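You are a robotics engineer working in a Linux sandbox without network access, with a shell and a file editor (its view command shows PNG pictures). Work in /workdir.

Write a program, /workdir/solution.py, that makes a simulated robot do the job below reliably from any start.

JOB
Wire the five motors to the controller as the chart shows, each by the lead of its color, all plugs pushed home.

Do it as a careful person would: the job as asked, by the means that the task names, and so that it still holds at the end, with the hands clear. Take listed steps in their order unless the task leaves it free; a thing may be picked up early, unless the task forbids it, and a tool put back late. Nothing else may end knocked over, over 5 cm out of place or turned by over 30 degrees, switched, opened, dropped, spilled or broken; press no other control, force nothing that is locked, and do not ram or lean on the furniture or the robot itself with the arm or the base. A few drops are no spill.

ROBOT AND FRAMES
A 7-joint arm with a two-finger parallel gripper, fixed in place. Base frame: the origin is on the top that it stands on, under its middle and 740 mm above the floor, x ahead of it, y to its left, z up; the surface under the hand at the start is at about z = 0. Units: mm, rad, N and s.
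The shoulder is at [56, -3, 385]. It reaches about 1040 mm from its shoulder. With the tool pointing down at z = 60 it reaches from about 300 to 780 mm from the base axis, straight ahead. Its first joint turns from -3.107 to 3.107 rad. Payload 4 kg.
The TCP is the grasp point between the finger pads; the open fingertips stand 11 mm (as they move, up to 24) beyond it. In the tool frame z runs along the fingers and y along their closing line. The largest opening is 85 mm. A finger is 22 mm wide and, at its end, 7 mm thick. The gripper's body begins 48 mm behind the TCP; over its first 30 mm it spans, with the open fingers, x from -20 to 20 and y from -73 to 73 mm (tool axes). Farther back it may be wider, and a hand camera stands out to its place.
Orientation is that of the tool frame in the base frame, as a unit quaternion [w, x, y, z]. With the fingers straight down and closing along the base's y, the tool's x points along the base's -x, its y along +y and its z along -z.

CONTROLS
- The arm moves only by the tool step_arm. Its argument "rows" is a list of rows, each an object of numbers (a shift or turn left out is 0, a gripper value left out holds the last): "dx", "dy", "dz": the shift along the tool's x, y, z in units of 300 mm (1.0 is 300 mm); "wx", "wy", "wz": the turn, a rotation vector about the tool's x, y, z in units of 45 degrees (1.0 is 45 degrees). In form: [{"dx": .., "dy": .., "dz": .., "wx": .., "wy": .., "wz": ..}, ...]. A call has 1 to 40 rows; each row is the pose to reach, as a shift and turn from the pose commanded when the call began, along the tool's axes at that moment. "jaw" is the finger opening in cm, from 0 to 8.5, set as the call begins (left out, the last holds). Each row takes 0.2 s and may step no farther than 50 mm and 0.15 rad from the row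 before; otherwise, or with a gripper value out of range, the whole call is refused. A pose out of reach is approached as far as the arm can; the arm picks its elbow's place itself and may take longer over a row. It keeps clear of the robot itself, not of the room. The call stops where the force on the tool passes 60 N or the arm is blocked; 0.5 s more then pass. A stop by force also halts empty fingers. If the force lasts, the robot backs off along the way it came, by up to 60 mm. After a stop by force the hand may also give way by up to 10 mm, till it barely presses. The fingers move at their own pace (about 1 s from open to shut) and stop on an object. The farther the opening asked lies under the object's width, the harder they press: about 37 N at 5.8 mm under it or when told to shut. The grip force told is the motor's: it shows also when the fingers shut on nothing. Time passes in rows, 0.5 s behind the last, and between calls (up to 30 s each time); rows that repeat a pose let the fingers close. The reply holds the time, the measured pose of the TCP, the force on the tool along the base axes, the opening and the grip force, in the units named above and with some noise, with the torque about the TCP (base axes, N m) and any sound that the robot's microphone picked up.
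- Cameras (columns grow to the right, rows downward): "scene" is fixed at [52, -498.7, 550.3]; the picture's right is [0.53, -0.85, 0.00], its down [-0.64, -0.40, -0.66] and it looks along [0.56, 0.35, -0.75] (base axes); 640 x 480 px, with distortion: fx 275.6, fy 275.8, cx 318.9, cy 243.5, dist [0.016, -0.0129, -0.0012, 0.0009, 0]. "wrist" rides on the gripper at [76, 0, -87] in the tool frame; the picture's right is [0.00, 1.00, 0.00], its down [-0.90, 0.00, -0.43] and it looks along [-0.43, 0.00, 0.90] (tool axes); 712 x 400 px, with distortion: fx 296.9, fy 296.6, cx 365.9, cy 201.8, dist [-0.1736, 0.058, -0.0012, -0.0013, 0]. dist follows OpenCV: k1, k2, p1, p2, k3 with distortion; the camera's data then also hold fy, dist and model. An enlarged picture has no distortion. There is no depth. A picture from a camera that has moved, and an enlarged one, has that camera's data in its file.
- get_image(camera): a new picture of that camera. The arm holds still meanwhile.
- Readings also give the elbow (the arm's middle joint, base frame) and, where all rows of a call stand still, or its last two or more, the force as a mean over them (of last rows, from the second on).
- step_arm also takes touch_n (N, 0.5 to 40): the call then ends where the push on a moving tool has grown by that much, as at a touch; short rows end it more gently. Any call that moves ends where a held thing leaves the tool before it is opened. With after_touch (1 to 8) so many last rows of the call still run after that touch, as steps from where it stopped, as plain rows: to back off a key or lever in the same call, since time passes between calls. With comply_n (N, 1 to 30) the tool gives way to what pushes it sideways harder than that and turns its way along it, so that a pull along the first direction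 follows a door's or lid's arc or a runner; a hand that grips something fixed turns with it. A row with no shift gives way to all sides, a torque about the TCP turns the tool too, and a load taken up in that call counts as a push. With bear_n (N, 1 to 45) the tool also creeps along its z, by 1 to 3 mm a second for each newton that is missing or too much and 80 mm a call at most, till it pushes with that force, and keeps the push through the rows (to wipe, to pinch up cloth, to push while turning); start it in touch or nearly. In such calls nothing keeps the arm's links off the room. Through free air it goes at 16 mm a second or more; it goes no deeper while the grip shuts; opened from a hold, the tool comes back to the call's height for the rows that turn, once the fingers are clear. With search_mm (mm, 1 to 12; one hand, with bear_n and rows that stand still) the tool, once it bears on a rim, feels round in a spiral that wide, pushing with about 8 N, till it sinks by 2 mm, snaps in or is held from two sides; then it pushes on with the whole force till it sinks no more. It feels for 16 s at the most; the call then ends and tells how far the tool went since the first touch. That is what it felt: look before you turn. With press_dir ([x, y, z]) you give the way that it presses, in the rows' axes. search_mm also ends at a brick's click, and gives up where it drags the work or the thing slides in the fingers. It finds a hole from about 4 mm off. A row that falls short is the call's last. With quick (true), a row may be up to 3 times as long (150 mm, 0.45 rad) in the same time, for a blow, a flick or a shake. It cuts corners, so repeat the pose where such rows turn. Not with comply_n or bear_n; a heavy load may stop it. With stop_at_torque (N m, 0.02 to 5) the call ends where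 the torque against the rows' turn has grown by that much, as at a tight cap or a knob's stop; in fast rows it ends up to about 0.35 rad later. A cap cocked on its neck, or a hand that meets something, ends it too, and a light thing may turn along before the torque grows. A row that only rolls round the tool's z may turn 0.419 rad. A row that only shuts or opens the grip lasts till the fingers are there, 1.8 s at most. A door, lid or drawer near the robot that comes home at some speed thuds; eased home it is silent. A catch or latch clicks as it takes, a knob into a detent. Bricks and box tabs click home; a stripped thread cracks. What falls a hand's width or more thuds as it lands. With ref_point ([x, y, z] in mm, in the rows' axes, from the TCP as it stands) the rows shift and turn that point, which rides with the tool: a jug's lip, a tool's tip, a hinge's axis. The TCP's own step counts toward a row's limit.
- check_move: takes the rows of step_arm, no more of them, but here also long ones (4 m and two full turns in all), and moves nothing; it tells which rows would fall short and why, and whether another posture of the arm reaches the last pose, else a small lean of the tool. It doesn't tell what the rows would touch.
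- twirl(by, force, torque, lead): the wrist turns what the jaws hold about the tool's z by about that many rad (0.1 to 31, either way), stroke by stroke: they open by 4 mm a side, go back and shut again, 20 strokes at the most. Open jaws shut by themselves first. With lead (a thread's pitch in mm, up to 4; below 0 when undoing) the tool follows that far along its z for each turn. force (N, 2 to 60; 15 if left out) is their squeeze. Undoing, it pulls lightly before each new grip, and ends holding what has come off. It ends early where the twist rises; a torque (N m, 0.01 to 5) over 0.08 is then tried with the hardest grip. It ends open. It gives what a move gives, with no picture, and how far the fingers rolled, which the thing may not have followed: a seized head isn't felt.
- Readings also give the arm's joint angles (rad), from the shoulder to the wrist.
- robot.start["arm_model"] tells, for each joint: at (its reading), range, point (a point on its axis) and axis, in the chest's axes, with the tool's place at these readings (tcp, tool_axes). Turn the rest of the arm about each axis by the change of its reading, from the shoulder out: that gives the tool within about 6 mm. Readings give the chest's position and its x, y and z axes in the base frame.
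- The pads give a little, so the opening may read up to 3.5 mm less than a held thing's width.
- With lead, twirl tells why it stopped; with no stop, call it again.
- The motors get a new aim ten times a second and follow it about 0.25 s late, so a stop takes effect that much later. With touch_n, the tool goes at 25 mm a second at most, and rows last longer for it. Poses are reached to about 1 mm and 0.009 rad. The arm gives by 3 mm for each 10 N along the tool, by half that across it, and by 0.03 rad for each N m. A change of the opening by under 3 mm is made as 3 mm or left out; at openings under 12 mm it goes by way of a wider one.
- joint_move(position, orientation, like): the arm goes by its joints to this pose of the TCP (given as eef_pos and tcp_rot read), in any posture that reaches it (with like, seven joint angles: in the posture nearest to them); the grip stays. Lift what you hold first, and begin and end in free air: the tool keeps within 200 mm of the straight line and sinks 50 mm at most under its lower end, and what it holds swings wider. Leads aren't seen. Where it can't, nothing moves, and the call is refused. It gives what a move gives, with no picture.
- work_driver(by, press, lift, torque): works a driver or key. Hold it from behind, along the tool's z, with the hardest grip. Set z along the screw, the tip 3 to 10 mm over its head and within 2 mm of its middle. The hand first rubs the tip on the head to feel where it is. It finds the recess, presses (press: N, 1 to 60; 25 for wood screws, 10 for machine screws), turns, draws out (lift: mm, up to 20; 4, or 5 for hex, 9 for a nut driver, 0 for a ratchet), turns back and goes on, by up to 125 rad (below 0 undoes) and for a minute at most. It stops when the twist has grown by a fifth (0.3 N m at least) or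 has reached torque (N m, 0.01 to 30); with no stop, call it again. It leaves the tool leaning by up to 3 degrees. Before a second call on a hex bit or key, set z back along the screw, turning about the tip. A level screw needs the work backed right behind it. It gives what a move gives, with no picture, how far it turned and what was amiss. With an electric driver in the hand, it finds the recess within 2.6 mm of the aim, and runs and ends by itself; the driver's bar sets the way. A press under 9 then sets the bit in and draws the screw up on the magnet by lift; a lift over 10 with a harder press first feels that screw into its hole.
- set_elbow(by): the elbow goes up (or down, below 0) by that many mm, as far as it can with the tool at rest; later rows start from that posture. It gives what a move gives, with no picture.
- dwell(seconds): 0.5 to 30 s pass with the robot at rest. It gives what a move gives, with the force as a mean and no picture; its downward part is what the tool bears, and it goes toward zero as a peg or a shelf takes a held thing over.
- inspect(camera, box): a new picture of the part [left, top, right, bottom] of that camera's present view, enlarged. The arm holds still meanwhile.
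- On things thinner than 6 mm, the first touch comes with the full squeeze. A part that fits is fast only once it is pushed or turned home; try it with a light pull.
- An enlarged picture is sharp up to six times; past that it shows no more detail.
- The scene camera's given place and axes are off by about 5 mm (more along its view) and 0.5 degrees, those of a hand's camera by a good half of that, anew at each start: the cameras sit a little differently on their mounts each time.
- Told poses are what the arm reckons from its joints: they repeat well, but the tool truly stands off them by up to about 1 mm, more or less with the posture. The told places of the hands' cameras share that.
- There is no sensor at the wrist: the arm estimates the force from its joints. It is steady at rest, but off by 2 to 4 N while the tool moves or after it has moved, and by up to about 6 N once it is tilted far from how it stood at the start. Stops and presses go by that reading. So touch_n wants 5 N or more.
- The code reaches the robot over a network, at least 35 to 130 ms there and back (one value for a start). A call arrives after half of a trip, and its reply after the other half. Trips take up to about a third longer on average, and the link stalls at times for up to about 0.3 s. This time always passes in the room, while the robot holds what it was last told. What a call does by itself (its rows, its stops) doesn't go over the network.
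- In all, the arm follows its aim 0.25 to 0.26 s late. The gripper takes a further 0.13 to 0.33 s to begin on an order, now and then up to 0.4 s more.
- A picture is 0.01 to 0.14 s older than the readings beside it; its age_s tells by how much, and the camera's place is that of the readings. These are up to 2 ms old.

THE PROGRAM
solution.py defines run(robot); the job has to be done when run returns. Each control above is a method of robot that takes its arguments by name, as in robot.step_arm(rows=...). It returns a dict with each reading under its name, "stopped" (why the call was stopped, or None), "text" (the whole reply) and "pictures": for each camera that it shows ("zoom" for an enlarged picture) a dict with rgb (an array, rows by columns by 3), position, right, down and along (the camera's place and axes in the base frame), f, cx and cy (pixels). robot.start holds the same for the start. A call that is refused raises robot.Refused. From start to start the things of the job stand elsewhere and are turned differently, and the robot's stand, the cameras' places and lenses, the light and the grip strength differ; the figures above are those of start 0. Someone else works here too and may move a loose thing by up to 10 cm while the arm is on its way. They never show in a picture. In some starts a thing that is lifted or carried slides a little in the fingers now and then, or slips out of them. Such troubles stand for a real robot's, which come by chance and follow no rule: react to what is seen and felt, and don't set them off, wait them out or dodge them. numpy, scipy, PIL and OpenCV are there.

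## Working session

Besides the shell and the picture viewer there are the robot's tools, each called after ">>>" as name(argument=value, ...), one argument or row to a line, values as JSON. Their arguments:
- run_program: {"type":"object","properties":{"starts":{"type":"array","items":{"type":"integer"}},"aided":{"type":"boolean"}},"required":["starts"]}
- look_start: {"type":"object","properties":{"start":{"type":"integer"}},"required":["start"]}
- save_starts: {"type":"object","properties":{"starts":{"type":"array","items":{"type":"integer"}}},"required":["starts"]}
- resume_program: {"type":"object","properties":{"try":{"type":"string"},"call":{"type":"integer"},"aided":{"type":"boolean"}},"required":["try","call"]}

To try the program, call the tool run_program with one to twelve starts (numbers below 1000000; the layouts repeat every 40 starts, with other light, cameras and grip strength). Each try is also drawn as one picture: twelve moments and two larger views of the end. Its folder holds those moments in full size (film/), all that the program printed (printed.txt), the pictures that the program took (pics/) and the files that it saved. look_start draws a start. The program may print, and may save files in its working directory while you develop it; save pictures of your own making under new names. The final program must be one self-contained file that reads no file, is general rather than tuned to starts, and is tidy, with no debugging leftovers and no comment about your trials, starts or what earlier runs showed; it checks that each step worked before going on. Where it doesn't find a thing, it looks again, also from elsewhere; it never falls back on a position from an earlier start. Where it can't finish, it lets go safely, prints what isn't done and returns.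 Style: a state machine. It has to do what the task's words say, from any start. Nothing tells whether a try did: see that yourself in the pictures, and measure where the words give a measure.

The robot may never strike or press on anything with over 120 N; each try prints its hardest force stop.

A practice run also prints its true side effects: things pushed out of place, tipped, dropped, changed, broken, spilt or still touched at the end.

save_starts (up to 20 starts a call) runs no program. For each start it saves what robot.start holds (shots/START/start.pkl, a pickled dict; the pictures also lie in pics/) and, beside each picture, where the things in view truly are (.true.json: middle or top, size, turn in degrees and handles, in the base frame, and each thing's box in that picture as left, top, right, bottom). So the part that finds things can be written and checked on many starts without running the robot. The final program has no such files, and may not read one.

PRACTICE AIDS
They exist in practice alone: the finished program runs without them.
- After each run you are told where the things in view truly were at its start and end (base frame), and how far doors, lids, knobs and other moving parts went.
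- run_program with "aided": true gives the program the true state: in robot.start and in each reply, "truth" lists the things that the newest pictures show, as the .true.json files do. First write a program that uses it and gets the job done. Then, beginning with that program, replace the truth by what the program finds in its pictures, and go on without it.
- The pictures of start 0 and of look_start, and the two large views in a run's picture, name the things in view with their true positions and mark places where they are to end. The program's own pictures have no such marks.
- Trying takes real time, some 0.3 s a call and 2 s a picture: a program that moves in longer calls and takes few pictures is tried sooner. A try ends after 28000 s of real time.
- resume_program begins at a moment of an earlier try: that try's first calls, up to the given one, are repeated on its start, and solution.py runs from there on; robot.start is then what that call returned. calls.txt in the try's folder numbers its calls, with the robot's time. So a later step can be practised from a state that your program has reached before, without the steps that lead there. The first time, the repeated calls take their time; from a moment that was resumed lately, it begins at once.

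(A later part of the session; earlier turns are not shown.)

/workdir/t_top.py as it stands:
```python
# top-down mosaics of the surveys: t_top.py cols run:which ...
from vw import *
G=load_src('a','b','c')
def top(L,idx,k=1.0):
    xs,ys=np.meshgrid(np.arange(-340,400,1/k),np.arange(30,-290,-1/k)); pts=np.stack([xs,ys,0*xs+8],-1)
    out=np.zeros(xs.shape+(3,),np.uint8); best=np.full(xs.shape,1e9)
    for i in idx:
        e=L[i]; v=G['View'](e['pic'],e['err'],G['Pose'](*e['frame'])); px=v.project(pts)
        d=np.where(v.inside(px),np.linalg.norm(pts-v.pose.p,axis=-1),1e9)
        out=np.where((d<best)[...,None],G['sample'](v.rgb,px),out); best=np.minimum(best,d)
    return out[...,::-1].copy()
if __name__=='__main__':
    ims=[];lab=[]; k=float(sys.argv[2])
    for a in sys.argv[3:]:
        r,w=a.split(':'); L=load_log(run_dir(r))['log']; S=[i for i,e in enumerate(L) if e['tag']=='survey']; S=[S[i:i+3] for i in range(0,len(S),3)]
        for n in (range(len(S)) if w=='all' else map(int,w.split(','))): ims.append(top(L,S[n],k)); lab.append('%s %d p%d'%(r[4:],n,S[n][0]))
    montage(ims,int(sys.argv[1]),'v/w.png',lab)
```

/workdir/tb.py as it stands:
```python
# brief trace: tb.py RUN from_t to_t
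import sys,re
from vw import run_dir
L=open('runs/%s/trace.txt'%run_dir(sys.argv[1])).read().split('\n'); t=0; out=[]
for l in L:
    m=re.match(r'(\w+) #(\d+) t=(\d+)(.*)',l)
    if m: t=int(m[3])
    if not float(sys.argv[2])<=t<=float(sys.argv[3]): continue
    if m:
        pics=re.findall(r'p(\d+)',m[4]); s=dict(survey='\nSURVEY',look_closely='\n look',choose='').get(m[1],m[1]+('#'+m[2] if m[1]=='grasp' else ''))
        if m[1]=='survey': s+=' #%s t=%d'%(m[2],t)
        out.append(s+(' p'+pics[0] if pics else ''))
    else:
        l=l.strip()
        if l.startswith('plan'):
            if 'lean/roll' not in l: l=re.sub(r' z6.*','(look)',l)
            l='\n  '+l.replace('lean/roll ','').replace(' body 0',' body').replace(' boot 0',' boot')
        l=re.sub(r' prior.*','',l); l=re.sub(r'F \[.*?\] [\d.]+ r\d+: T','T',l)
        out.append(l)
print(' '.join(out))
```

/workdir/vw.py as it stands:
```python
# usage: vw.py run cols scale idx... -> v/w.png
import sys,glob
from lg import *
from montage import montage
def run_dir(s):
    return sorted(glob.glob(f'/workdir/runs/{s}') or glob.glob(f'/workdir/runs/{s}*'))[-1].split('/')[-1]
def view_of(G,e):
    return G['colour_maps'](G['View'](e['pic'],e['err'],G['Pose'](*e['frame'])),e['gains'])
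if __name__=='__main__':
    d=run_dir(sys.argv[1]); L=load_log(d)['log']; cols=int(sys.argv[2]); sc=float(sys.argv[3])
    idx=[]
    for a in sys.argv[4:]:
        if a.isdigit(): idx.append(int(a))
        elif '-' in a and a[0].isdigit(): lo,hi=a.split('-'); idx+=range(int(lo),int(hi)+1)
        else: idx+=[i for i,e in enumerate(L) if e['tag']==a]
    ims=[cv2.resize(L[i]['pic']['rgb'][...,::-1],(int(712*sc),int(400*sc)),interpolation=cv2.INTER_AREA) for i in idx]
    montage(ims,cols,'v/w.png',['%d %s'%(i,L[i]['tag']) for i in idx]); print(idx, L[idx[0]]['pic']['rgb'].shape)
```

>>> run_program(
  starts=[2,5,7,24,14,15,16,17,18,19,20,21],
)

```text
start 2: the program ran to its end; ended at 1328 s after 686 calls; force stops 0; side effects: none; picture: runs/021_start2/film.png
truly, at the start (base frame, mm): red motor lead middle [550.0, 343.0, 4.0]; red plug middle [488.0, 412.0, 6.0], turned 24.0 degrees; red plug middle [542.0, 437.0, 6.0], turned 23.0 degrees; green motor lead middle [399.0, 124.0, 3.0]; green plug middle [345.0, 200.0, 6.0], turned 16.0 degrees; green plug middle [403.0, 218.0, 6.0], turned 16.0 degrees; blue motor lead middle [676.0, 455.0, 3.0]; blue plug middle [608.0, 519.0, 6.0], turned 28.0 degrees; blue plug middle [661.0, 547.0, 6.0], turned 28.0 degrees; yellow motor lead middle [359.0, 53.0, 4.0]; yellow plug middle [279.0, 104.0, 6.0], turned 39.0 degrees; yellow plug middle [327.0, 140.0, 6.0], turned 39.0 degrees; orange motor lead middle [510.0, 292.0, 3.0]; orange plug middle [420.0, 311.0, 6.0], turned 59.0 degrees; orange plug middle [447.0, 363.0, 7.0], turned 58.0 degrees; wiring chart middle [311.0, 536.0, 133.0], turned 36.0 degrees
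truly, at the end (base frame, mm): red motor lead middle [367.0, 170.0, 16.0]; red plug middle [261.0, 178.0, 34.0], turned 46.0 degrees; red plug middle [348.0, 281.0, 34.0], turned 45.0 degrees; green motor lead middle [403.0, 205.0, 15.0]; green plug middle [306.0, 224.0, 34.0], turned 45.0 degrees; green plug middle [374.0, 307.0, 34.0], turned 45.0 degrees; blue motor lead middle [509.0, 308.0, 20.0]; blue plug middle [402.0, 334.0, 35.0], turned 46.0 degrees; blue plug middle [511.0, 429.0, 34.0], turned 44.0 degrees; yellow motor lead middle [547.0, 356.0, 14.0]; yellow plug middle [428.0, 361.0, 34.0], turned 45.0 degrees; yellow plug middle [557.0, 475.0, 34.0], turned 44.0 degrees; orange motor lead middle [474.0, 273.0, 18.0]; orange plug middle [435.0, 178.0, 19.0], turned 109.0 degrees; orange plug middle [455.0, 388.0, 34.0], turned -135.0 degrees; wiring chart middle [311.0, 536.0, 133.0], turned 36.0 degrees
Not done: the orange lead is not plugged into the motor.
g1 g6 r5^ rC r0 y3^ y8 oC b2^ b7 oM oM oB oM oB o4^ oM oM oM ? ? ? ? ? ? ? ? ? ? ? | seated 9 cpu 165 elbow 330

start 5: the program ran to its end; ended at 579 s after 333 calls; force stops 0; side effects: none; picture: runs/021_start5/film.png
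truly, at the start (base frame, mm): red motor lead middle [303.0, -589.0, 3.0]; red plug middle [339.0, -502.0, 6.0], turned -41.0 degrees; red plug middle [384.0, -541.0, 6.0], turned -41.0 degrees; green motor lead middle [136.0, -364.0, 3.0]; green plug middle [147.0, -271.0, 6.0], turned -26.0 degrees; green plug middle [201.0, -297.0, 6.0], turned -26.0 degrees; blue motor lead middle [449.0, -596.0, 3.0]; blue plug middle [533.0, -553.0, 6.0], turned -81.0 degrees; blue plug middle [542.0, -613.0, 6.0], turned -81.0 degrees; yellow motor lead middle [-31.0, -282.0, 2.0]; yellow plug middle [44.0, -226.0, 6.0], turned -72.0 degrees; yellow plug middle [63.0, -283.0, 6.0], turned -72.0 degrees; orange motor lead middle [360.0, -516.0, 3.0]; orange plug middle [381.0, -424.0, 6.0], turned -32.0 degrees; orange plug middle [432.0, -456.0, 6.0], turned -32.0 degrees
truly, at the end (base frame, mm): red motor lead middle [169.0, -295.0, 17.0]; red plug middle [178.0, -190.0, 34.0], turned -45.0 degrees; red plug middle [280.0, -277.0, 34.0], turned -46.0 degrees; green motor lead middle [206.0, -334.0, 15.0]; green plug middle [224.0, -236.0, 34.0], turned -45.0 degrees; green plug middle [307.0, -304.0, 34.0], turned -46.0 degrees; blue motor lead middle [319.0, -445.0, 16.0]; blue plug middle [334.0, -331.0, 34.0], turned -45.0 degrees; blue plug middle [429.0, -441.0, 34.0], turned -46.0 degrees; yellow motor lead middle [358.0, -479.0, 14.0]; yellow plug middle [361.0, -357.0, 34.0], turned -45.0 degrees; yellow plug middle [474.0, -487.0, 34.0], turned -46.0 degrees; orange motor lead middle [396.0, -513.0, 15.0]; orange plug middle [388.0, -384.0, 34.0], turned -44.0 degrees; orange plug middle [520.0, -533.0, 34.0], turned -46.0 degrees; wiring chart middle [577.0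, -190.0, 133.0], turned -59.0 degrees
g1 g6 r5^ r0 o9 o4 y8^ y3 b7^ b2 | seated 10 cpu 56 elbow 391

start 7: the program ran to its end; ended at 645 s after 349 calls; force stops 0; side effects: none; picture: runs/021_start7/film.png
truly, at the start (base frame, mm): red motor lead middle [669.0, -238.0, 4.0]; red plug middle [676.0, -145.0, 6.0], turned -23.0 degrees; red plug middle [732.0, -167.0, 7.0], turned -23.0 degrees; green motor lead middle [450.0, -249.0, 3.0]; green plug middle [399.0, -171.0, 6.0], turned 14.0 degrees; green plug middle [456.0, -156.0, 6.0], turned 15.0 degrees; blue motor lead middle [700.0, -161.0, 3.0]; blue plug middle [714.0, -68.0, 6.0], turned -27.0 degrees; blue plug middle [768.0, -96.0, 6.0], turned -27.0 degrees; yellow motor lead middle [245.0, -173.0, 3.0]; yellow plug middle [245.0, -79.0, 6.0], turned -18.0 degrees; yellow plug middle [302.0, -98.0, 6.0], turned -18.0 degrees; orange motor lead middle [521.0, -148.0, 3.0]; orange plug middle [454.0, -81.0, 6.0], turned 28.0 degrees; orange plug middle [508.0, -55.0, 6.0], turned 26.0 degrees; wiring chart middle [523.0, 229.0, 133.0], turned 11.0 degrees
truly, at the end (base frame, mm): red motor lead middle [347.0, -73.0, 24.0]; red plug middle [444.0, -48.0, 34.0], turned 0.0 degrees; red plug middle [310.0, -59.0, 34.0], turned 0.0 degrees; green motor lead middle [430.0, -141.0, 16.0]; green plug middle [375.0, -59.0, 34.0], turned 1.0 degrees; green plug middle [482.0, -48.0, 34.0], turned -1.0 degrees; blue motor lead middle [590.0, -138.0, 14.0]; blue plug middle [520.0, -48.0, 34.0], turned 1.0 degrees; blue plug middle [665.0, -59.0, 34.0], turned 0.0 degrees; yellow motor lead middle [640.0, -137.0, 16.0]; yellow plug middle [558.0, -48.0, 34.0], turned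 1.0 degrees; yellow plug middle [730.0, -59.0, 34.0], turned 0.0 degrees; orange motor lead middle [691.0, -133.0, 14.0]; orange plug middle [596.0, -48.0, 34.0], turned 1.0 degrees; orange plug middle [794.0, -59.0, 34.0], turned -2.0 degrees; wiring chart middle [523.0, 229.0, 133.0], turned 11.0 degrees
o4^ o9b g1 g6 b2^ b7 r0^ r5 y3^ y8 | seated 10 cpu 66 elbow 444

start 24: the program ran to its end; ended at 658 s after 373 calls; force stops 0; side effects: none; picture: runs/021_start24/film.png
truly, at the start (base frame, mm): red motor lead middle [652.0, -210.0, 3.0]; red plug middle [578.0, -152.0, 6.0], turned 34.0 degrees; red plug middle [628.0, -119.0, 6.0], turned 34.0 degrees; green motor lead middle [400.0, -221.0, 5.0]; green plug middle [344.0, -157.0, 6.0], turned 23.0 degrees; green plug middle [381.0, -126.0, 6.0], turned 28.0 degrees; blue motor lead middle [861.0, -153.0, 3.0]; blue plug middle [806.0, -76.0, 6.0], turned 17.0 degrees; blue plug middle [864.0, -59.0, 6.0], turned 17.0 degrees; yellow motor lead middle [209.0, -202.0, 3.0]; yellow plug middle [147.0, -132.0, 6.0], turned 23.0 degrees; yellow plug middle [202.0, -108.0, 6.0], turned 23.0 degrees; orange motor lead middle [437.0, -209.0, 3.0]; orange plug middle [453.0, -104.0, 6.0], turned -26.0 degrees; orange plug middle [513.0, -159.0, 6.0], turned -32.0 degrees
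truly, at the end (base frame, mm): red motor lead middle [328.0, -139.0, 17.0]; red plug middle [260.0, -59.0, 34.0], turned 1.0 degrees; red plug middle [394.0, -48.0, 34.0], turned 0.0 degrees; green motor lead middle [382.0, -140.0, 15.0]; green plug middle [325.0, -59.0, 34.0], turned 1.0 degrees; green plug middle [432.0, -48.0, 34.0], turned 0.0 degrees; blue motor lead middle [539.0, -138.0, 15.0]; blue plug middle [470.0, -48.0, 34.0], turned 0.0 degrees; blue plug middle [615.0, -59.0, 34.0], turned 0.0 degrees; yellow motor lead middle [592.0, -136.0, 15.0]; yellow plug middle [508.0, -48.0, 34.0], turned 1.0 degrees; yellow plug middle [680.0, -59.0, 34.0], turned 0.0 degrees; orange motor lead middle [645.0, -132.0, 14.0]; orange plug middle [546.0, -48.0, 34.0], turned 1.0 degrees; orange plug middle [745.0, -59.0, 34.0], turned -1.0 degrees; wiring chart middle [534.0, 216.0, 133.0], turned -18.0 degrees
g6 g1 r5^ r0 o9^ o4 y8^!lin y3 y8 b2b^ b7 | seated 10 cpu 67 elbow 361 J

start 14: the program ran to its end; ended at 1409 s after 697 calls; force stops 0; side effects: none; picture: runs/021_start14/film.png
truly, at the start (base frame, mm): red motor lead middle [669.0, -264.0, 3.0]; red plug middle [684.0, -171.0, 6.0], turned -28.0 degrees; red plug middle [737.0, -199.0, 6.0], turned -28.0 degrees; green motor lead middle [534.0, -284.0, 3.0]; green plug middle [459.0, -228.0, 6.0], turned 34.0 degrees; green plug middle [509.0, -194.0, 6.0], turned 34.0 degrees; blue motor lead middle [877.0, -246.0, 3.0]; blue plug middle [819.0, -173.0, 6.0], turned 20.0 degrees; blue plug middle [876.0, -153.0, 6.0], turned 20.0 degrees; yellow motor lead middle [198.0, -157.0, 3.0]; yellow plug middle [212.0, -64.0, 6.0], turned -27.0 degrees; yellow plug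 middle [265.0, -92.0, 6.0], turned -27.0 degrees; orange motor lead middle [666.0, -201.0, 8.0]; orange plug middle [617.0, -112.0, 6.0], turned 2.0 degrees; orange plug middle [677.0, -110.0, 6.0], turned 2.0 degrees
truly, at the end (base frame, mm): red motor lead middle [433.0, -189.0, 16.0]; red plug middle [360.0, -109.0, 34.0], turned 1.0 degrees; red plug middle [494.0, -98.0, 34.0], turned 0.0 degrees; green motor lead middle [480.0, -190.0, 15.0]; green plug middle [425.0, -109.0, 34.0], turned 0.0 degrees; green plug middle [532.0, -98.0, 34.0], turned 0.0 degrees; blue motor lead middle [640.0, -188.0, 14.0]; blue plug middle [570.0, -98.0, 34.0], turned 1.0 degrees; blue plug middle [715.0, -109.0, 34.0], turned 0.0 degrees; yellow motor lead middle [693.0, -186.0, 17.0]; yellow plug middle [608.0, -98.0, 34.0], turned 2.0 degrees; yellow plug middle [780.0, -109.0, 34.0], turned 0.0 degrees; orange motor lead middle [747.0, -186.0, 22.0]; orange plug middle [646.0, -98.0, 34.0], turned 1.0 degrees; orange plug middle [844.0, -109.0, 34.0], turned -4.0 degrees; wiring chart middle [589.0, 138.0, 133.0], turned -4.0 degrees
g1 g6 r5^ r0 b2b^ b7 o4^ oM o9b yC y3^ yM yM yM yM yM yM yC yC yM yM yC yB yC y8b | seated 10 cpu 203 elbow 415

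start 15: the program ran to its end; ended at 726 s after 397 calls; force stops 0; side effects: none; picture: runs/021_start15/film.png
truly, at the start (base frame, mm): red motor lead middle [684.0, -189.0, 0.0]; red plug middle [693.0, -95.0, 6.0], turned -24.0 degrees; red plug middle [748.0, -120.0, 6.0], turned -24.0 degrees; green motor lead middle [474.0, -116.0, 3.0]; green plug middle [443.0, -28.0, 6.0], turned 0.0 degrees; green plug middle [503.0, -27.0, 6.0], turned 0.0 degrees; blue motor lead middle [877.0, -56.0, 3.0]; blue plug middle [822.0, 20.0, 6.0], turned 17.0 degrees; blue plug middle [879.0, 38.0, 6.0], turned 17.0 degrees; yellow motor lead middle [343.0, -184.0, 1.0]; yellow plug middle [297.0, -102.0, 6.0], turned 11.0 degrees; yellow plug middle [356.0, -91.0, 6.0], turned 11.0 degrees; orange motor lead middle [654.0, -51.0, 3.0]; orange plug middle [595.0, 9.0, 6.0], turned 38.0 degrees; orange plug middle [642.0, 46.0, 6.0], turned 38.0 degrees
truly, at the end (base frame, mm): red motor lead middle [430.0, -40.0, 17.0]; red plug middle [360.0, 41.0, 34.0], turned 0.0 degrees; red plug middle [494.0, 52.0, 34.0], turned -1.0 degrees; green motor lead middle [480.0, -40.0, 15.0]; green plug middle [425.0, 41.0, 34.0], turned 1.0 degrees; green plug middle [532.0, 52.0, 34.0], turned -1.0 degrees; blue motor lead middle [640.0, -40.0, 21.0]; blue plug middle [715.0, 41.0, 34.0], turned 180.0 degrees; blue plug middle [570.0, 52.0, 35.0], turned -180.0 degrees; yellow motor lead middle [686.0, -36.0, 14.0]; yellow plug middle [608.0, 52.0, 34.0], turned 0.0 degrees; yellow plug middle [779.0, 41.0, 34.0], turned -2.0 degrees; orange motor lead middle [737.0, -31.0, 15.0]; orange plug middle [646.0, 52.0, 34.0], turned 1.0 degrees; orange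 plug middle [845.0, 41.0, 34.0], turned 0.0 degrees; wiring chart middle [510.0, 301.0, 133.0], turned 8.0 degrees
g1 g6 r0^ r5 o4^ o9b y3^ y8b bC bC b2^ b7 | seated 10 cpu 71 elbow 238

start 16: the program ran to its end; ended at 599 s after 339 calls; force stops 0; side effects: none; picture: runs/021_start16/film.png
truly, at the start (base frame, mm): red motor lead middle [683.0, 358.0, 3.0]; red plug middle [593.0, 386.0, 6.0], turned 54.0 degrees; red plug middle [628.0, 435.0, 6.0], turned 54.0 degrees; green motor lead middle [402.0, 166.0, 3.0]; green plug middle [344.0, 240.0, 6.0], turned 19.0 degrees; green plug middle [401.0, 260.0, 6.0], turned 19.0 degrees; blue motor lead middle [685.0, 455.0, 3.0]; blue plug middle [594.0, 504.0, 6.0], turned 17.0 degrees; blue plug middle [651.0, 522.0, 6.0], turned 17.0 degrees; yellow motor lead middle [317.0, -44.0, 3.0]; yellow plug middle [271.0, 38.0, 6.0], turned 11.0 degrees; yellow plug middle [330.0, 49.0, 6.0], turned 11.0 degrees; orange motor lead middle [562.0, 283.0, 3.0]; orange plug middle [475.0, 317.0, 6.0], turned 50.0 degrees; orange plug middle [513.0, 363.0, 6.0], turned 50.0 degrees
truly, at the end (base frame, mm): red motor lead middle [366.0, 169.0, 17.0]; red plug middle [261.0, 178.0, 34.0], turned 45.0 degrees; red plug middle [348.0, 281.0, 34.0], turned 45.0 degrees; green motor lead middle [404.0, 207.0, 16.0]; green plug middle [307.0, 224.0, 34.0], turned 46.0 degrees; green plug middle [374.0, 307.0, 34.0], turned 44.0 degrees; blue motor lead middle [515.0, 342.0, 17.0]; blue plug middle [401.0, 334.0, 34.0], turned 45.0 degrees; blue plug middle [512.0, 429.0, 34.0], turned 46.0 degrees; yellow motor lead middle [551.0, 358.0, 16.0]; yellow plug middle [428.0, 361.0, 34.0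], turned 45.0 degrees; yellow plug middle [557.0, 475.0, 34.0], turned 45.0 degrees; orange motor lead middle [581.0, 394.0, 15.0]; orange plug middle [455.0, 388.0, 34.0], turned 46.0 degrees; orange plug middle [603.0, 521.0, 34.0], turned 44.0 degrees; wiring chart middle [210.0, 554.0, 133.0], turned 37.0 degrees
g6 g1 r5^ r0 b2^ b7 o4^ o9b y8^ y3 | seated 10 cpu 57 elbow 426

start 17: the program ran to its end; ended at 721 s after 386 calls; force stops 0; side effects: none; picture: runs/021_start17/film.png
truly, at the start (base frame, mm): red motor lead middle [755.0, -104.0, 3.0]; red plug middle [702.0, -27.0, 6.0], turned 16.0 degrees; red plug middle [760.0, -11.0, 6.0], turned 16.0 degrees; green motor lead middle [384.0, -161.0, 4.0]; green plug middle [415.0, -71.0, 6.0], turned -37.0 degrees; green plug middle [462.0, -109.0, 6.0], turned -37.0 degrees; blue motor lead middle [907.0, -121.0, 3.0]; blue plug middle [849.0, -47.0, 6.0], turned 20.0 degrees; blue plug middle [905.0, -27.0, 6.0], turned 20.0 degrees; yellow motor lead middle [305.0, -133.0, 4.0]; yellow plug middle [274.0, -45.0, 6.0], turned 2.0 degrees; yellow plug middle [334.0, -43.0, 6.0], turned 1.0 degrees; orange motor lead middle [556.0, -185.0, 3.0]; orange plug middle [541.0, -93.0, 6.0], turned -10.0 degrees; orange plug middle [600.0, -103.0, 6.0], turned -10.0 degrees
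truly, at the end (base frame, mm): red motor lead middle [428.0, -90.0, 17.0]; red plug middle [360.0, -9.0, 34.0], turned 1.0 degrees; red plug middle [494.0, 2.0, 34.0], turned 0.0 degrees; green motor lead middle [478.0, -90.0, 16.0]; green plug middle [425.0, -9.0, 34.0], turned 1.0 degrees; green plug middle [532.0, 2.0, 34.0], turned 0.0 degrees; blue motor lead middle [642.0, -89.0, 18.0]; blue plug middle [715.0, -9.0, 34.0], turned 180.0 degrees; blue plug middle [570.0, 2.0, 34.0], turned -180.0 degrees; yellow motor lead middle [694.0, -86.0, 14.0]; yellow plug middle [608.0, 2.0, 34.0], turned 1.0 degrees; yellow plug middle [780.0, -9.0, 34.0], turned -2.0 degrees; orange motor lead middle [742.0, -84.0, 17.0]; orange plug middle [646.0, 2.0, 34.0], turned 0.0 degrees; orange plug middle [845.0, -9.0, 34.0], turned -1.0 degrees; wiring chart middle [543.0, 241.0, 133.0], turned -11.0 degrees
g1 g6 r5^ r0 y3^ y8 o9b^ oB o4 bC b2^ b7 | seated 10 cpu 74 elbow 340

start 18: the program ran to its end; ended at 890 s after 461 calls; force stops 0; side effects: none; picture: runs/021_start18/film.png
truly, at the start (base frame, mm): red motor lead middle [409.0, 204.0, 3.0]; red plug middle [467.0, 130.0, 6.0], turned -160.0 degrees; red plug middle [410.0, 110.0, 6.0], turned -160.0 degrees; green motor lead middle [635.0, 188.0, 3.0]; green plug middle [675.0, 103.0, 6.0], turned -174.0 degrees; green plug middle [615.0, 96.0, 6.0], turned -174.0 degrees; blue motor lead middle [208.0, 177.0, 3.0]; blue plug middle [223.0, 85.0, 6.0], turned 171.0 degrees; blue plug middle [164.0, 94.0, 6.0], turned 171.0 degrees; yellow motor lead middle [854.0, 148.0, 3.0]; yellow plug middle [929.0, 92.0, 6.0], turned -146.0 degrees; yellow plug middle [879.0, 58.0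, 6.0], turned -146.0 degrees; orange motor lead middle [520.0, 154.0, 3.0]; orange plug middle [546.0, 69.0, 6.0], turned -171.0 degrees; orange plug middle [487.0, 59.0, 6.0], turned -171.0 degrees; wiring chart middle [559.0, -165.0, 133.0], turned 175.0 degrees
truly, at the end (base frame, mm): red motor lead middle [718.0, 139.0, 16.0]; red plug middle [790.0, 59.0, 34.0], turned -179.0 degrees; red plug middle [656.0, 48.0, 34.0], turned 180.0 degrees; green motor lead middle [670.0, 140.0, 15.0]; green plug middle [725.0, 59.0, 34.0], turned -180.0 degrees; green plug middle [618.0, 48.0, 34.0], turned 180.0 degrees; blue motor lead middle [511.0, 138.0, 14.0]; blue plug middle [580.0, 48.0, 34.0], turned -180.0 degrees; blue plug middle [435.0, 59.0, 34.0], turned 180.0 degrees; yellow motor lead middle [458.0, 138.0, 18.0]; yellow plug middle [542.0, 48.0, 34.0], turned -180.0 degrees; yellow plug middle [370.0, 59.0, 34.0], turned 179.0 degrees; orange motor lead middle [422.0, 63.0, 36.0]; orange plug middle [305.0, 59.0, 34.0], turned 179.0 degrees; orange plug middle [504.0, 48.0, 34.0], turned -180.0 degrees; wiring chart middle [559.0, -165.0, 133.0], turned 175.0 degrees
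g1 g6 r0^ rM r5b o4^!lin b2^ b7 o9^ o4!lif o4 yC y8^ y3 | seated 10 cpu 99 elbow 395

start 19: the program ran to its end; ended at 531 s after 282 calls; force stops 0; side effects: none; picture: runs/021_start19/film.png
truly, at the start (base frame, mm): red motor lead middle [654.0, -214.0, 3.0]; red plug middle [643.0, -121.0, 6.0], turned -12.0 degrees; red plug middle [701.0, -133.0, 6.0], turned -12.0 degrees; green motor lead middle [381.0, -269.0, 3.0]; green plug middle [352.0, -180.0, 6.0], turned -1.0 degrees; green plug middle [412.0, -181.0, 6.0], turned -1.0 degrees; blue motor lead middle [955.0, -129.0, 3.0]; blue plug middle [879.0, -73.0, 6.0], turned 35.0 degrees; blue plug middle [928.0, -39.0, 6.0], turned 35.0 degrees; yellow motor lead middle [283.0, -223.0, 3.0]; yellow plug middle [244.0, -147.0, 6.0], turned 20.0 degrees; yellow plug middle [301.0, -126.0, 6.0], turned 20.0 degrees; orange motor lead middle [531.0, -251.0, 3.0]; orange plug middle [513.0, -159.0, 6.0], turned -8.0 degrees; orange plug middle [573.0, -167.0, 6.0], turned -8.0 degrees; wiring chart middle [467.0, 205.0, 133.0], turned -15.0 degrees
truly, at the end (base frame, mm): red motor lead middle [379.0, -190.0, 17.0]; red plug middle [310.0, -109.0, 34.0], turned 0.0 degrees; red plug middle [444.0, -98.0, 34.0], turned 0.0 degrees; green motor lead middle [430.0, -190.0, 14.0]; green plug middle [375.0, -109.0, 34.0], turned 1.0 degrees; green plug middle [482.0, -98.0, 33.0], turned 0.0 degrees; blue motor lead middle [955.0, -129.0, 3.0]; blue plug middle [879.0, -73.0, 6.0], turned 35.0 degrees; blue plug middle [928.0, -39.0, 6.0], turned 35.0 degrees; yellow motor lead middle [633.0, -186.0, 17.0]; yellow plug middle [558.0, -98.0, 34.0], turned 0.0 degrees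; yellow plug middle [730.0, -109.0, 34.0], turned 0.0 degrees; orange motor lead middle [691.0, -182.0, 15.0]; orange plug middle [596.0, -98.0, 34.0], turned 2.0 degrees; orange plug middle [795.0, -109.0, 35.0], turned -1.0 degrees
Not done: the blue lead is not plugged into the controller.
Not done: the blue lead is not plugged into the motor.
g1 g6 r5^ r0 o4^ o9b y3^ y8 | seated 8 cpu 55 elbow 429

start 20: the program ran to its end; ended at 671 s after 379 calls; force stops 0; side effects: none; picture: runs/021_start20/film.png
truly, at the start (base frame, mm): red motor lead middle [778.0, -232.0, 3.0]; red plug middle [742.0, -155.0, 6.0], turned 20.0 degrees; red plug middle [799.0, -135.0, 6.0], turned 20.0 degrees; green motor lead middle [399.0, -276.0, 3.0]; green plug middle [422.0, -185.0, 6.0], turned -33.0 degrees; green plug middle [473.0, -217.0, 6.0], turned -33.0 degrees; blue motor lead middle [876.0, -356.0, -3.0]; blue plug middle [835.0, -272.0, 6.0], turned 7.0 degrees; blue plug middle [895.0, -265.0, 6.0], turned 7.0 degrees; yellow motor lead middle [272.0, -107.0, 4.0]; yellow plug middle [210.0, -30.0, 6.0], turned 23.0 degrees; yellow plug middle [265.0, -6.0, 6.0], turned 24.0 degrees; orange motor lead middle [532.0, -270.0, 3.0]; orange plug middle [544.0, -177.0, 6.0], turned -26.0 degrees; orange plug middle [598.0, -203.0, 6.0], turned -26.0 degrees; wiring chart middle [607.0, 190.0, 133.0], turned -3.0 degrees
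truly, at the end (base frame, mm): red motor lead middle [413.0, -189.0, 17.0]; red plug middle [360.0, -109.0, 34.0], turned 1.0 degrees; red plug middle [494.0, -98.0, 34.0], turned 0.0 degrees; green motor lead middle [481.0, -190.0, 15.0]; green plug middle [425.0, -109.0, 34.0], turned 0.0 degrees; green plug middle [532.0, -98.0, 34.0], turned -1.0 degrees; blue motor lead middle [639.0, -189.0, 16.0]; blue plug middle [570.0, -98.0, 34.0], turned 1.0 degrees; blue plug middle [715.0, -109.0, 34.0], turned 0.0 degrees; yellow motor lead middle [690.0, -190.0, 17.0]; yellow plug middle [608.0, -98.0, 34.0], turned 1.0 degrees; yellow plug middle [780.0, -109.0, 35.0], turned 0.0 degrees; orange motor lead middle [743.0, -183.0, 15.0]; orange plug middle [646.0, -98.0, 34.0], turned 1.0 degrees; orange plug middle [844.0, -109.0, 35.0], turned -3.0 degrees; wiring chart middle [607.0, 190.0, 133.0], turned -3.0 degrees
g1 g6 r5^ r0 o9b^ o4 y3^ y8b bB b2^ b7 | seated 10 cpu 65 elbow 290

start 21: the program ran to its end; ended at 925 s after 529 calls; force stops 0; side effects: none; picture: runs/021_start21/film.png
truly, at the start (base frame, mm): red motor lead middle [625.0, -268.0, 2.0]; red plug middle [656.0, -179.0, 6.0], turned -38.0 degrees; red plug middle [703.0, -216.0, 6.0], turned -38.0 degrees; green motor lead middle [333.0, -186.0, 3.0]; green plug middle [327.0, -92.0, 6.0], turned -15.0 degrees; green plug middle [385.0, -107.0, 6.0], turned -15.0 degrees; blue motor lead middle [834.0, -187.0, 3.0]; blue plug middle [861.0, -97.0, 6.0], turned -35.0 degrees; blue plug middle [910.0, -132.0, 6.0], turned -35.0 degrees; yellow motor lead middle [171.0, -156.0, 3.0]; yellow plug middle [179.0, -62.0, 6.0], turned -24.0 degrees; yellow plug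 middle [234.0, -87.0, 6.0], turned -24.0 degrees; orange motor lead middle [486.0, -232.0, 3.0]; orange plug middle [487.0, -138.0, 6.0], turned -19.0 degrees; orange plug middle [544.0, -158.0, 6.0], turned -19.0 degrees
truly, at the end (base frame, mm): red motor lead middle [378.0, -140.0, 18.0]; red plug middle [310.0, -59.0, 34.0], turned 1.0 degrees; red plug middle [444.0, -48.0, 35.0], turned -1.0 degrees; green motor lead middle [431.0, -140.0, 15.0]; green plug middle [375.0, -59.0, 34.0], turned 1.0 degrees; green plug middle [482.0, -48.0, 34.0], turned -1.0 degrees; blue motor lead middle [587.0, -138.0, 15.0]; blue plug middle [520.0, -48.0, 34.0], turned 0.0 degrees; blue plug middle [665.0, -59.0, 34.0], turned 0.0 degrees; yellow motor lead middle [641.0, -136.0, 14.0]; yellow plug middle [558.0, -48.0, 33.0], turned 1.0 degrees; yellow plug middle [730.0, -59.0, 34.0], turned 0.0 degrees; orange motor lead middle [694.0, -132.0, 14.0]; orange plug middle [596.0, -48.0, 34.0], turned 0.0 degrees; orange plug middle [794.0, -59.0, 34.0], turned -2.0 degrees
g1 g6 r0^+!lin r0 r5 o9b^ o4 y8^!lin y3 y8 bM! bB! bC! b2b^!lin b2^ b7 | seated 10 cpu 87 elbow 326
```

```bash
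cd /workdir && python tb.py 021_start19 430 600; python t_top.py 2 1.0 021_start19:0,8,9,11
```

```text
line_up p65 held [-3.2 0.8 21.5][0.3 7.7 0.1] 1.00 18.0 socket [-0.2 0.0 0.1] push press 10N/-4.9 19N/-3.3 28N/1.5 snap 2N/1.7 jaw 18.0 
SURVEY #228 t=446 p66 y[197 -78]55 b[409 51]124  
  plan y[197 -78]55 z6 p-3 r3 cov0 sock 8 body cost 0.3 [-3 1] tip 0 snag 0.0 reach 690 
 look p69 close 0.79 [195.4 -80.1 7.3]  
  plan y[195 -80]54 z7 p-3 r0 cov0 sock 8 body cost 0.1 [-3 0] tip 0 snag 0.0 reach 683 grasp#240 #244 [194.8 -82.4 24.8] T jaw 18.0 lift p72 held [-5.0 0.9 18.2][0.6 -0.5 0.1] 0.79 18.0 carry line_up p73 held [-5.7 0.9 18.7][0.3 -2.6 -0.3] 1.00 18.0 socket [0.4 1.0 1.4] push press 8N/-4.5 18N/-2.4 27N/1.5 snap 2N/1.8 jaw 18.0 
SURVEY #257 t=495 p74 b[409 50]123  
  plan b[409 50]123(look) 
 look  
SURVEY #263 t=502 p77 b[359 15]124  
  plan b[359 15]124(look) 
 look  
SURVEY #269 t=510 p80 b[360 16]124  
  plan b[360 16]124(look) 
 look  
SURVEY #275 t=518 p83 b[360 16]125 b[408 50]126  
  plan b[408 50]126(look) 
 look  
  plan b[360 16]125(look) 
 look  leave
```

View /workdir/v/w.png

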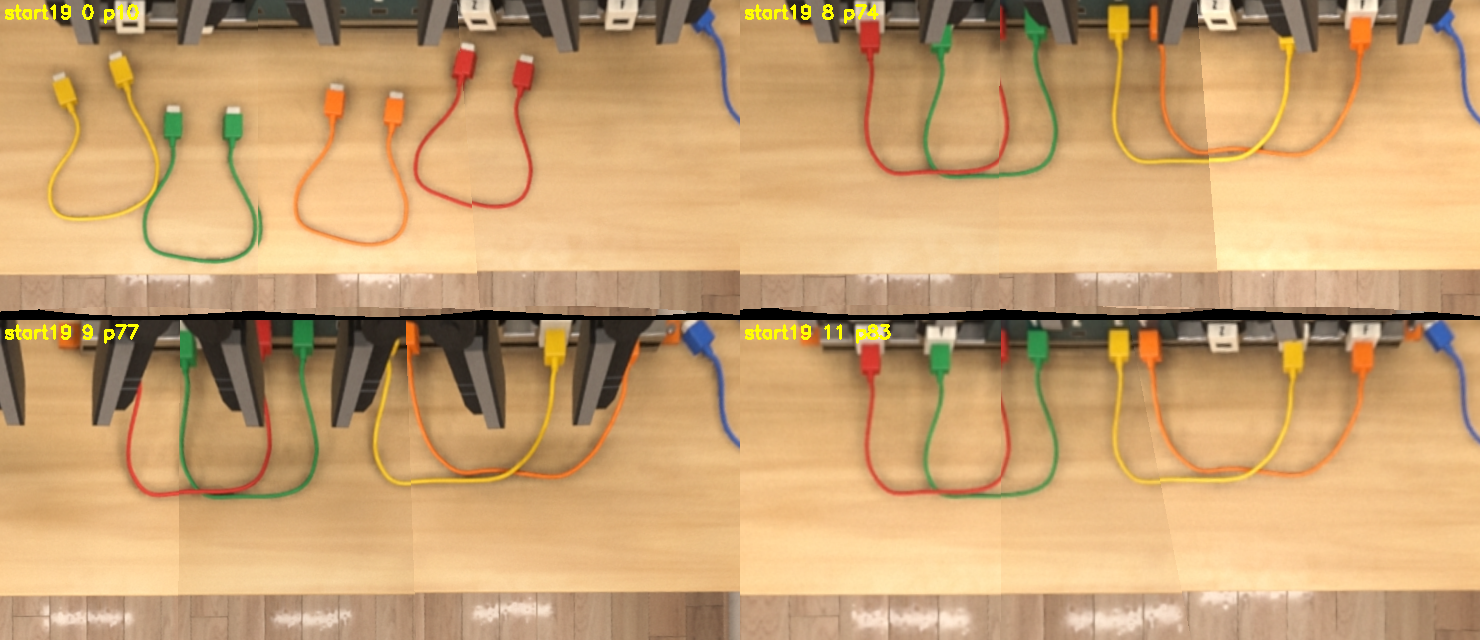

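```bash
cd /workdir && python tb.py 021_start2 440 1130 | cut -c1-330; python t_top.py 3 0.8 021_start2:0,6,7,8,9,10,11,12,13,14,15,16,17,18,19
```

```text
 
  plan o[-10 -65]166(look) 
 look p70 close 0.86 [-9.6 -64.8 7.5]  
  plan b[278 -29]72 z6 p0 r1 cov0 sock 2 body cost 26.6 [16 -0] tip 0 snag 0.0 reach 720 lay [130 -120] -139 
 look p73 close 0.97 [277.7 -27.9 6.5]  
  plan o[16 -56]127 z9 p0 r21 cov44 sock None cord 84 cost 26.8 [29 0] tip 3 snag 0.0 reach 641 grasp#244 jaw 2.9 lift lay_down rest [95 -154 9] hd 90 
SURVEY #255 t=493 p76 o[81 -74]109 o[30 -87]161 b[278 -28]72 b[335 -46]71  
  plan b[278 -28]72 z6 p-1 r0 cov0 sock 2 body cost 17.5 [16 -0] tip -0 snag 0.0 reach 720 lay [130 -120] -139 
 look p79 close 0.98 [277.8 -28.0 6.4]  
  plan b[278 -28]72 z6 p0 r0 cov6 sock 2 body cost 18.2 [17 0] tip 0 snag 0.5 reach 717 lay [130 -120] -139 grasp#267 jaw 18.0 lift p82 held [-4.2 -0.1 22.7][0.3 17.1 0.1] 0.90 18.0 carry line_up p83 held [-4.0 0.4 22.8][-0.1 14.8 0.3] 0.96 18.0 socket [0.3 0.1 0.3] push press 12N/-6.2 23N/-6.2 23N/-0.2 snap -0N/-0.2 jaw 18.0 
SURVEY #286 t=568 p84 o[81 -74]108 o[30 -87]161 b[152 -81]43  
  plan b[152 -81]43 z6 p-3 r0 cov0 sock 7 body cost 0.8 [-3 -0] tip 4 snag 0.0 reach 646 
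 look p87 close 0.97 [151.9 -81.1 6.3]  
  plan b[152 -81]43 z6 p0 r0 cov2 sock 7 body cost 0.9 [-0 0] tip 0 snag 0.2 reach 634 grasp#298 #302 [149.8 -83.8 23.5] T jaw 18.0 lift p90 held [-4.3 -0.1 18.6][-0.1 -1.2 -0.1] 0.93 18.0 carry line_up p91 held [-3.9 0.0 18.8][-0.4 -0.9 -0.3] 0.93 18.0 socket [0.1 -0.2 -0.3] push press 11N/-6.4 19N/-5.9 23N/-0.2 snap -0N/-0.0 j
SURVEY #315 t=617 p92 o[29 -87]159 o[80 -74]108  
  plan o[80 -74]108 z6 p-1 r2 cov0 sock 9 boot cost 19.9 [-0 -17] tip -0 snag 2.2 reach 493 lay [105 -120] -9 
 look p95 close 0.94 [80.2 -73.7 6.1]  
  plan o[80 -74]108 z6 p0 r0 cov11 sock None body cost 20.0 [-0 0] tip 0 snag 0.0 reach 565 grasp#327 #331 [80.9 -75.6 23.9] T #332 [80.7 -75.6 23.9] F [-0 1 -1] 18.0 r1: the held thing left the tool; the commanded pose is now jaw 18.0 lift lay_down rest [110 -70 6] hd 89 
SURVEY #338 t=658 p98 o[30 -88]162 o[110 -70]90  
  plan o[110 -70]90 z6 p0 r1 cov0 sock 4 body cost 20.1 [8 0] tip -0 snag 0.0 reach 600 lay [276 -149] 159 
 look p101 close 0.96 [110.2 -69.7 6.9]  
  plan o[110 -70]89 z7 p0 r-8 cov28 sock None body cost 20.2 [-1 -6] tip -0 snag 0.0 reach 561 grasp#350 #354 [108.5 -70.7 25.4] T jaw 18.0 lift lay_down rest [95 -175 6] hd 89 
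SURVEY #361 t=704 p104 o[100 -175]64 o[30 -88]163  
  plan o[100 -175]64 z6 p-3 r-1 cov0 sock 9 boot cost 20.6 [-0 -13] tip 0 snag 3.0 reach 526 lay [105 -120] -9 
 look p107 close 0.97 [101.8 -174.7 12.4]  
  plan o[102 -175]58 z12 p11 r39 cov1 sock None boot cost 20.9 [-2 19] tip -0 snag 0.1 reach 710 grasp#373 jaw 6.4 lift lay_down rest [95 -70 11] hd 89 
SURVEY #384 t=750 p110 o[27 -87]-179 o[88 -64]107  
  plan o[88 -64]107 z6 p0 r2 cov0 sock 9 boot cost 20.1 [-0 -13] tip 0 snag 2.7 reach 515 lay [105 -120] -9 
 look p113 close 0.89 [89.6 -65.2 12.1]  
  plan o[27 -87]-179(look) 
 look p116 close 0.87 [26.6 -87.0 6.4]  
  plan o[90 -65]113 z12 p-19 r21 cov7 sock None body cost 22.0 [-5 11] tip 2 snag 1.0 reach 616 grasp#402 jaw 18.0 lift lay_down rest [35 -160 9] hd 89 #411 [35.4 -168.0 30.0] T 
SURVEY #413 t=807 p119 o[58 -167]58 o[35 -81]133  
  plan o[35 -81]133(look) 
 look p122 close 0.85 [33.9 -81.3 6.0]  
  plan o[58 -167]58(look) 
 look p125 close 0.83 [57.0 -167.2 16.2]  
  plan o[57 -167]57 z16 p17 r13 cov2 sock None boot cost 21.4 [31 7] tip -0 snag 0.7 reach 586 grasp#431 #435 [41.0 -198.5 28.2] T jaw 3.2 lift lay_down rest [20 -175 6] hd 89 
SURVEY #442 t=863 p128 o[31 -164]72 o[35 -81]128  
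  plan o[31 -164]72 z6 p3 r-1 cov0 sock 4 body cost 16.1 [3 -0] tip 3 snag 0.1 reach 535 lay [276 -149] 159 
 look p131 close 0.79 [35.4 -163.0 14.1]  
  plan o[35 -163]70 z14 p11 r-24 cov4 sock 4 body cost 18.1 [20 -21] tip 0 snag 1.3 reach 408 lay [276 -149] 159 grasp#454 #458 [24.4 -168.7 31.2] T jaw 18.3 lift p134 held [-6.0 -0.1 22.8][-2.4 7.6 1.4] 0.94 18.3 carry line_up p135 held [-6.0 -0.2 23.7][-0.8 5.4 0.5] 0.94 18.0 socket [0.3 -0.1 -0.1] push press 11N/-6.0 18N/-4.4
SURVEY #473 t=935 p136 o[228 -106]-22  
  plan o[228 -106]-22(look) 
 look p139 close 0.85 [236.8 -113.8 13.2]  
  plan o[237 -114]-26 z13 p-11 r37 cov6 sock None body cost 5.5 [-0 -34] tip 0 snag 0.0 reach 667 grasp#485 jaw 18.0 lift lay_down rest [-145 -175 10] hd 121 #494 [-141.6 -180.2 26.3] T 
SURVEY #496 t=996 p142 o[-125 -160]140  
  plan o[-125 -160]140 z6 p-2 r0 cov0 sock 9 boot cost 1.8 [-0 -9] tip -0 snag 0.0 reach 404 
 look p145 close 0.64 [-127.7 -160.4 14.5]  
  plan o[-128 -160]132 z14 p-28 r-28 cov12 sock None body cost 5.5 [-15 -23] tip 0 snag 0.0 reach 301 grasp#509 #513 [-132.6 -164.7 31.0] T jaw 18.0 lift lay_down rest [-175 -175 9] hd 153 
SURVEY #520 t=1047 p148 #523 SHORT ow 4 (row 4: joint 6, 7 at its end (1 is at the shoulder); short by 6.0 mm and 0.0 rad) #524 SHORT ow 2 (row 2: joint 6, 7 at its end (1 is at the shoulder); short by 34.0 mm and 0.0 rad) #526 SHORT ow 2 (row 2: joint 6, 7 at its end (1 is at the shoulder); short by 37.0 mm and 0.017 rad) #527 
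  plan o[-151 -174]139(look) 
 look p151 #533 SHORT ow 3 (row 3: joint 6, 7 at its end (1 is at the shoulder); short by 6.0 mm and 0.052 rad) #534 SHORT ow 2 (row 2: joint 6, 7 at its end (1 is at the shoulder); short by 10.0 mm and 0.087 rad)  
  plan o[-151 -174]139 z6 p-2 r5 cov0 sock None body cost 5.2 [-2 3] tip 0 snag 0.0 reach 366 grasp#534 #538 [-149.0 -174.0 24.9] T jaw 20.3 lift lay_down rest [-70 -175 6] hd -175 
SURVEY #545 t=1094 p153 #548 SHORT ow 4 (row 4: joint 6, 7 at its end (1 is at the shoulder); short by 22.0 mm and 0.0 rad) #549 SHORT ow 2 (row 2: joint 6, 7 at its end (1 is at the shoulder); short by 34.0 mm and 0.0 rad) #551 SHORT ow 2 (row 2: joint 6, 7 at its end (1 is at the shoulder); short by 37.0 mm and 0.017 rad) #552
  plan o[-82 -144]-150 z6 p-1 r0 cov0 sock 9 boot cost 3.3 [-0 -9] tip -0 snag 1.5 reach 479 
 look p156 close 0.42 [-86.9 -145.2 17.5] 
SURVEY #559 t=1116 p159 o[-81 -144]-151  
  plan o[-81 -144]-151 z6 p-1 r2 cov1 sock 9 boot cost 6.4 [-0 -9] tip 0 snag 1.5 reach 479 
 look p162 close 0.46 [-87.2 -145.3 17.4]
```

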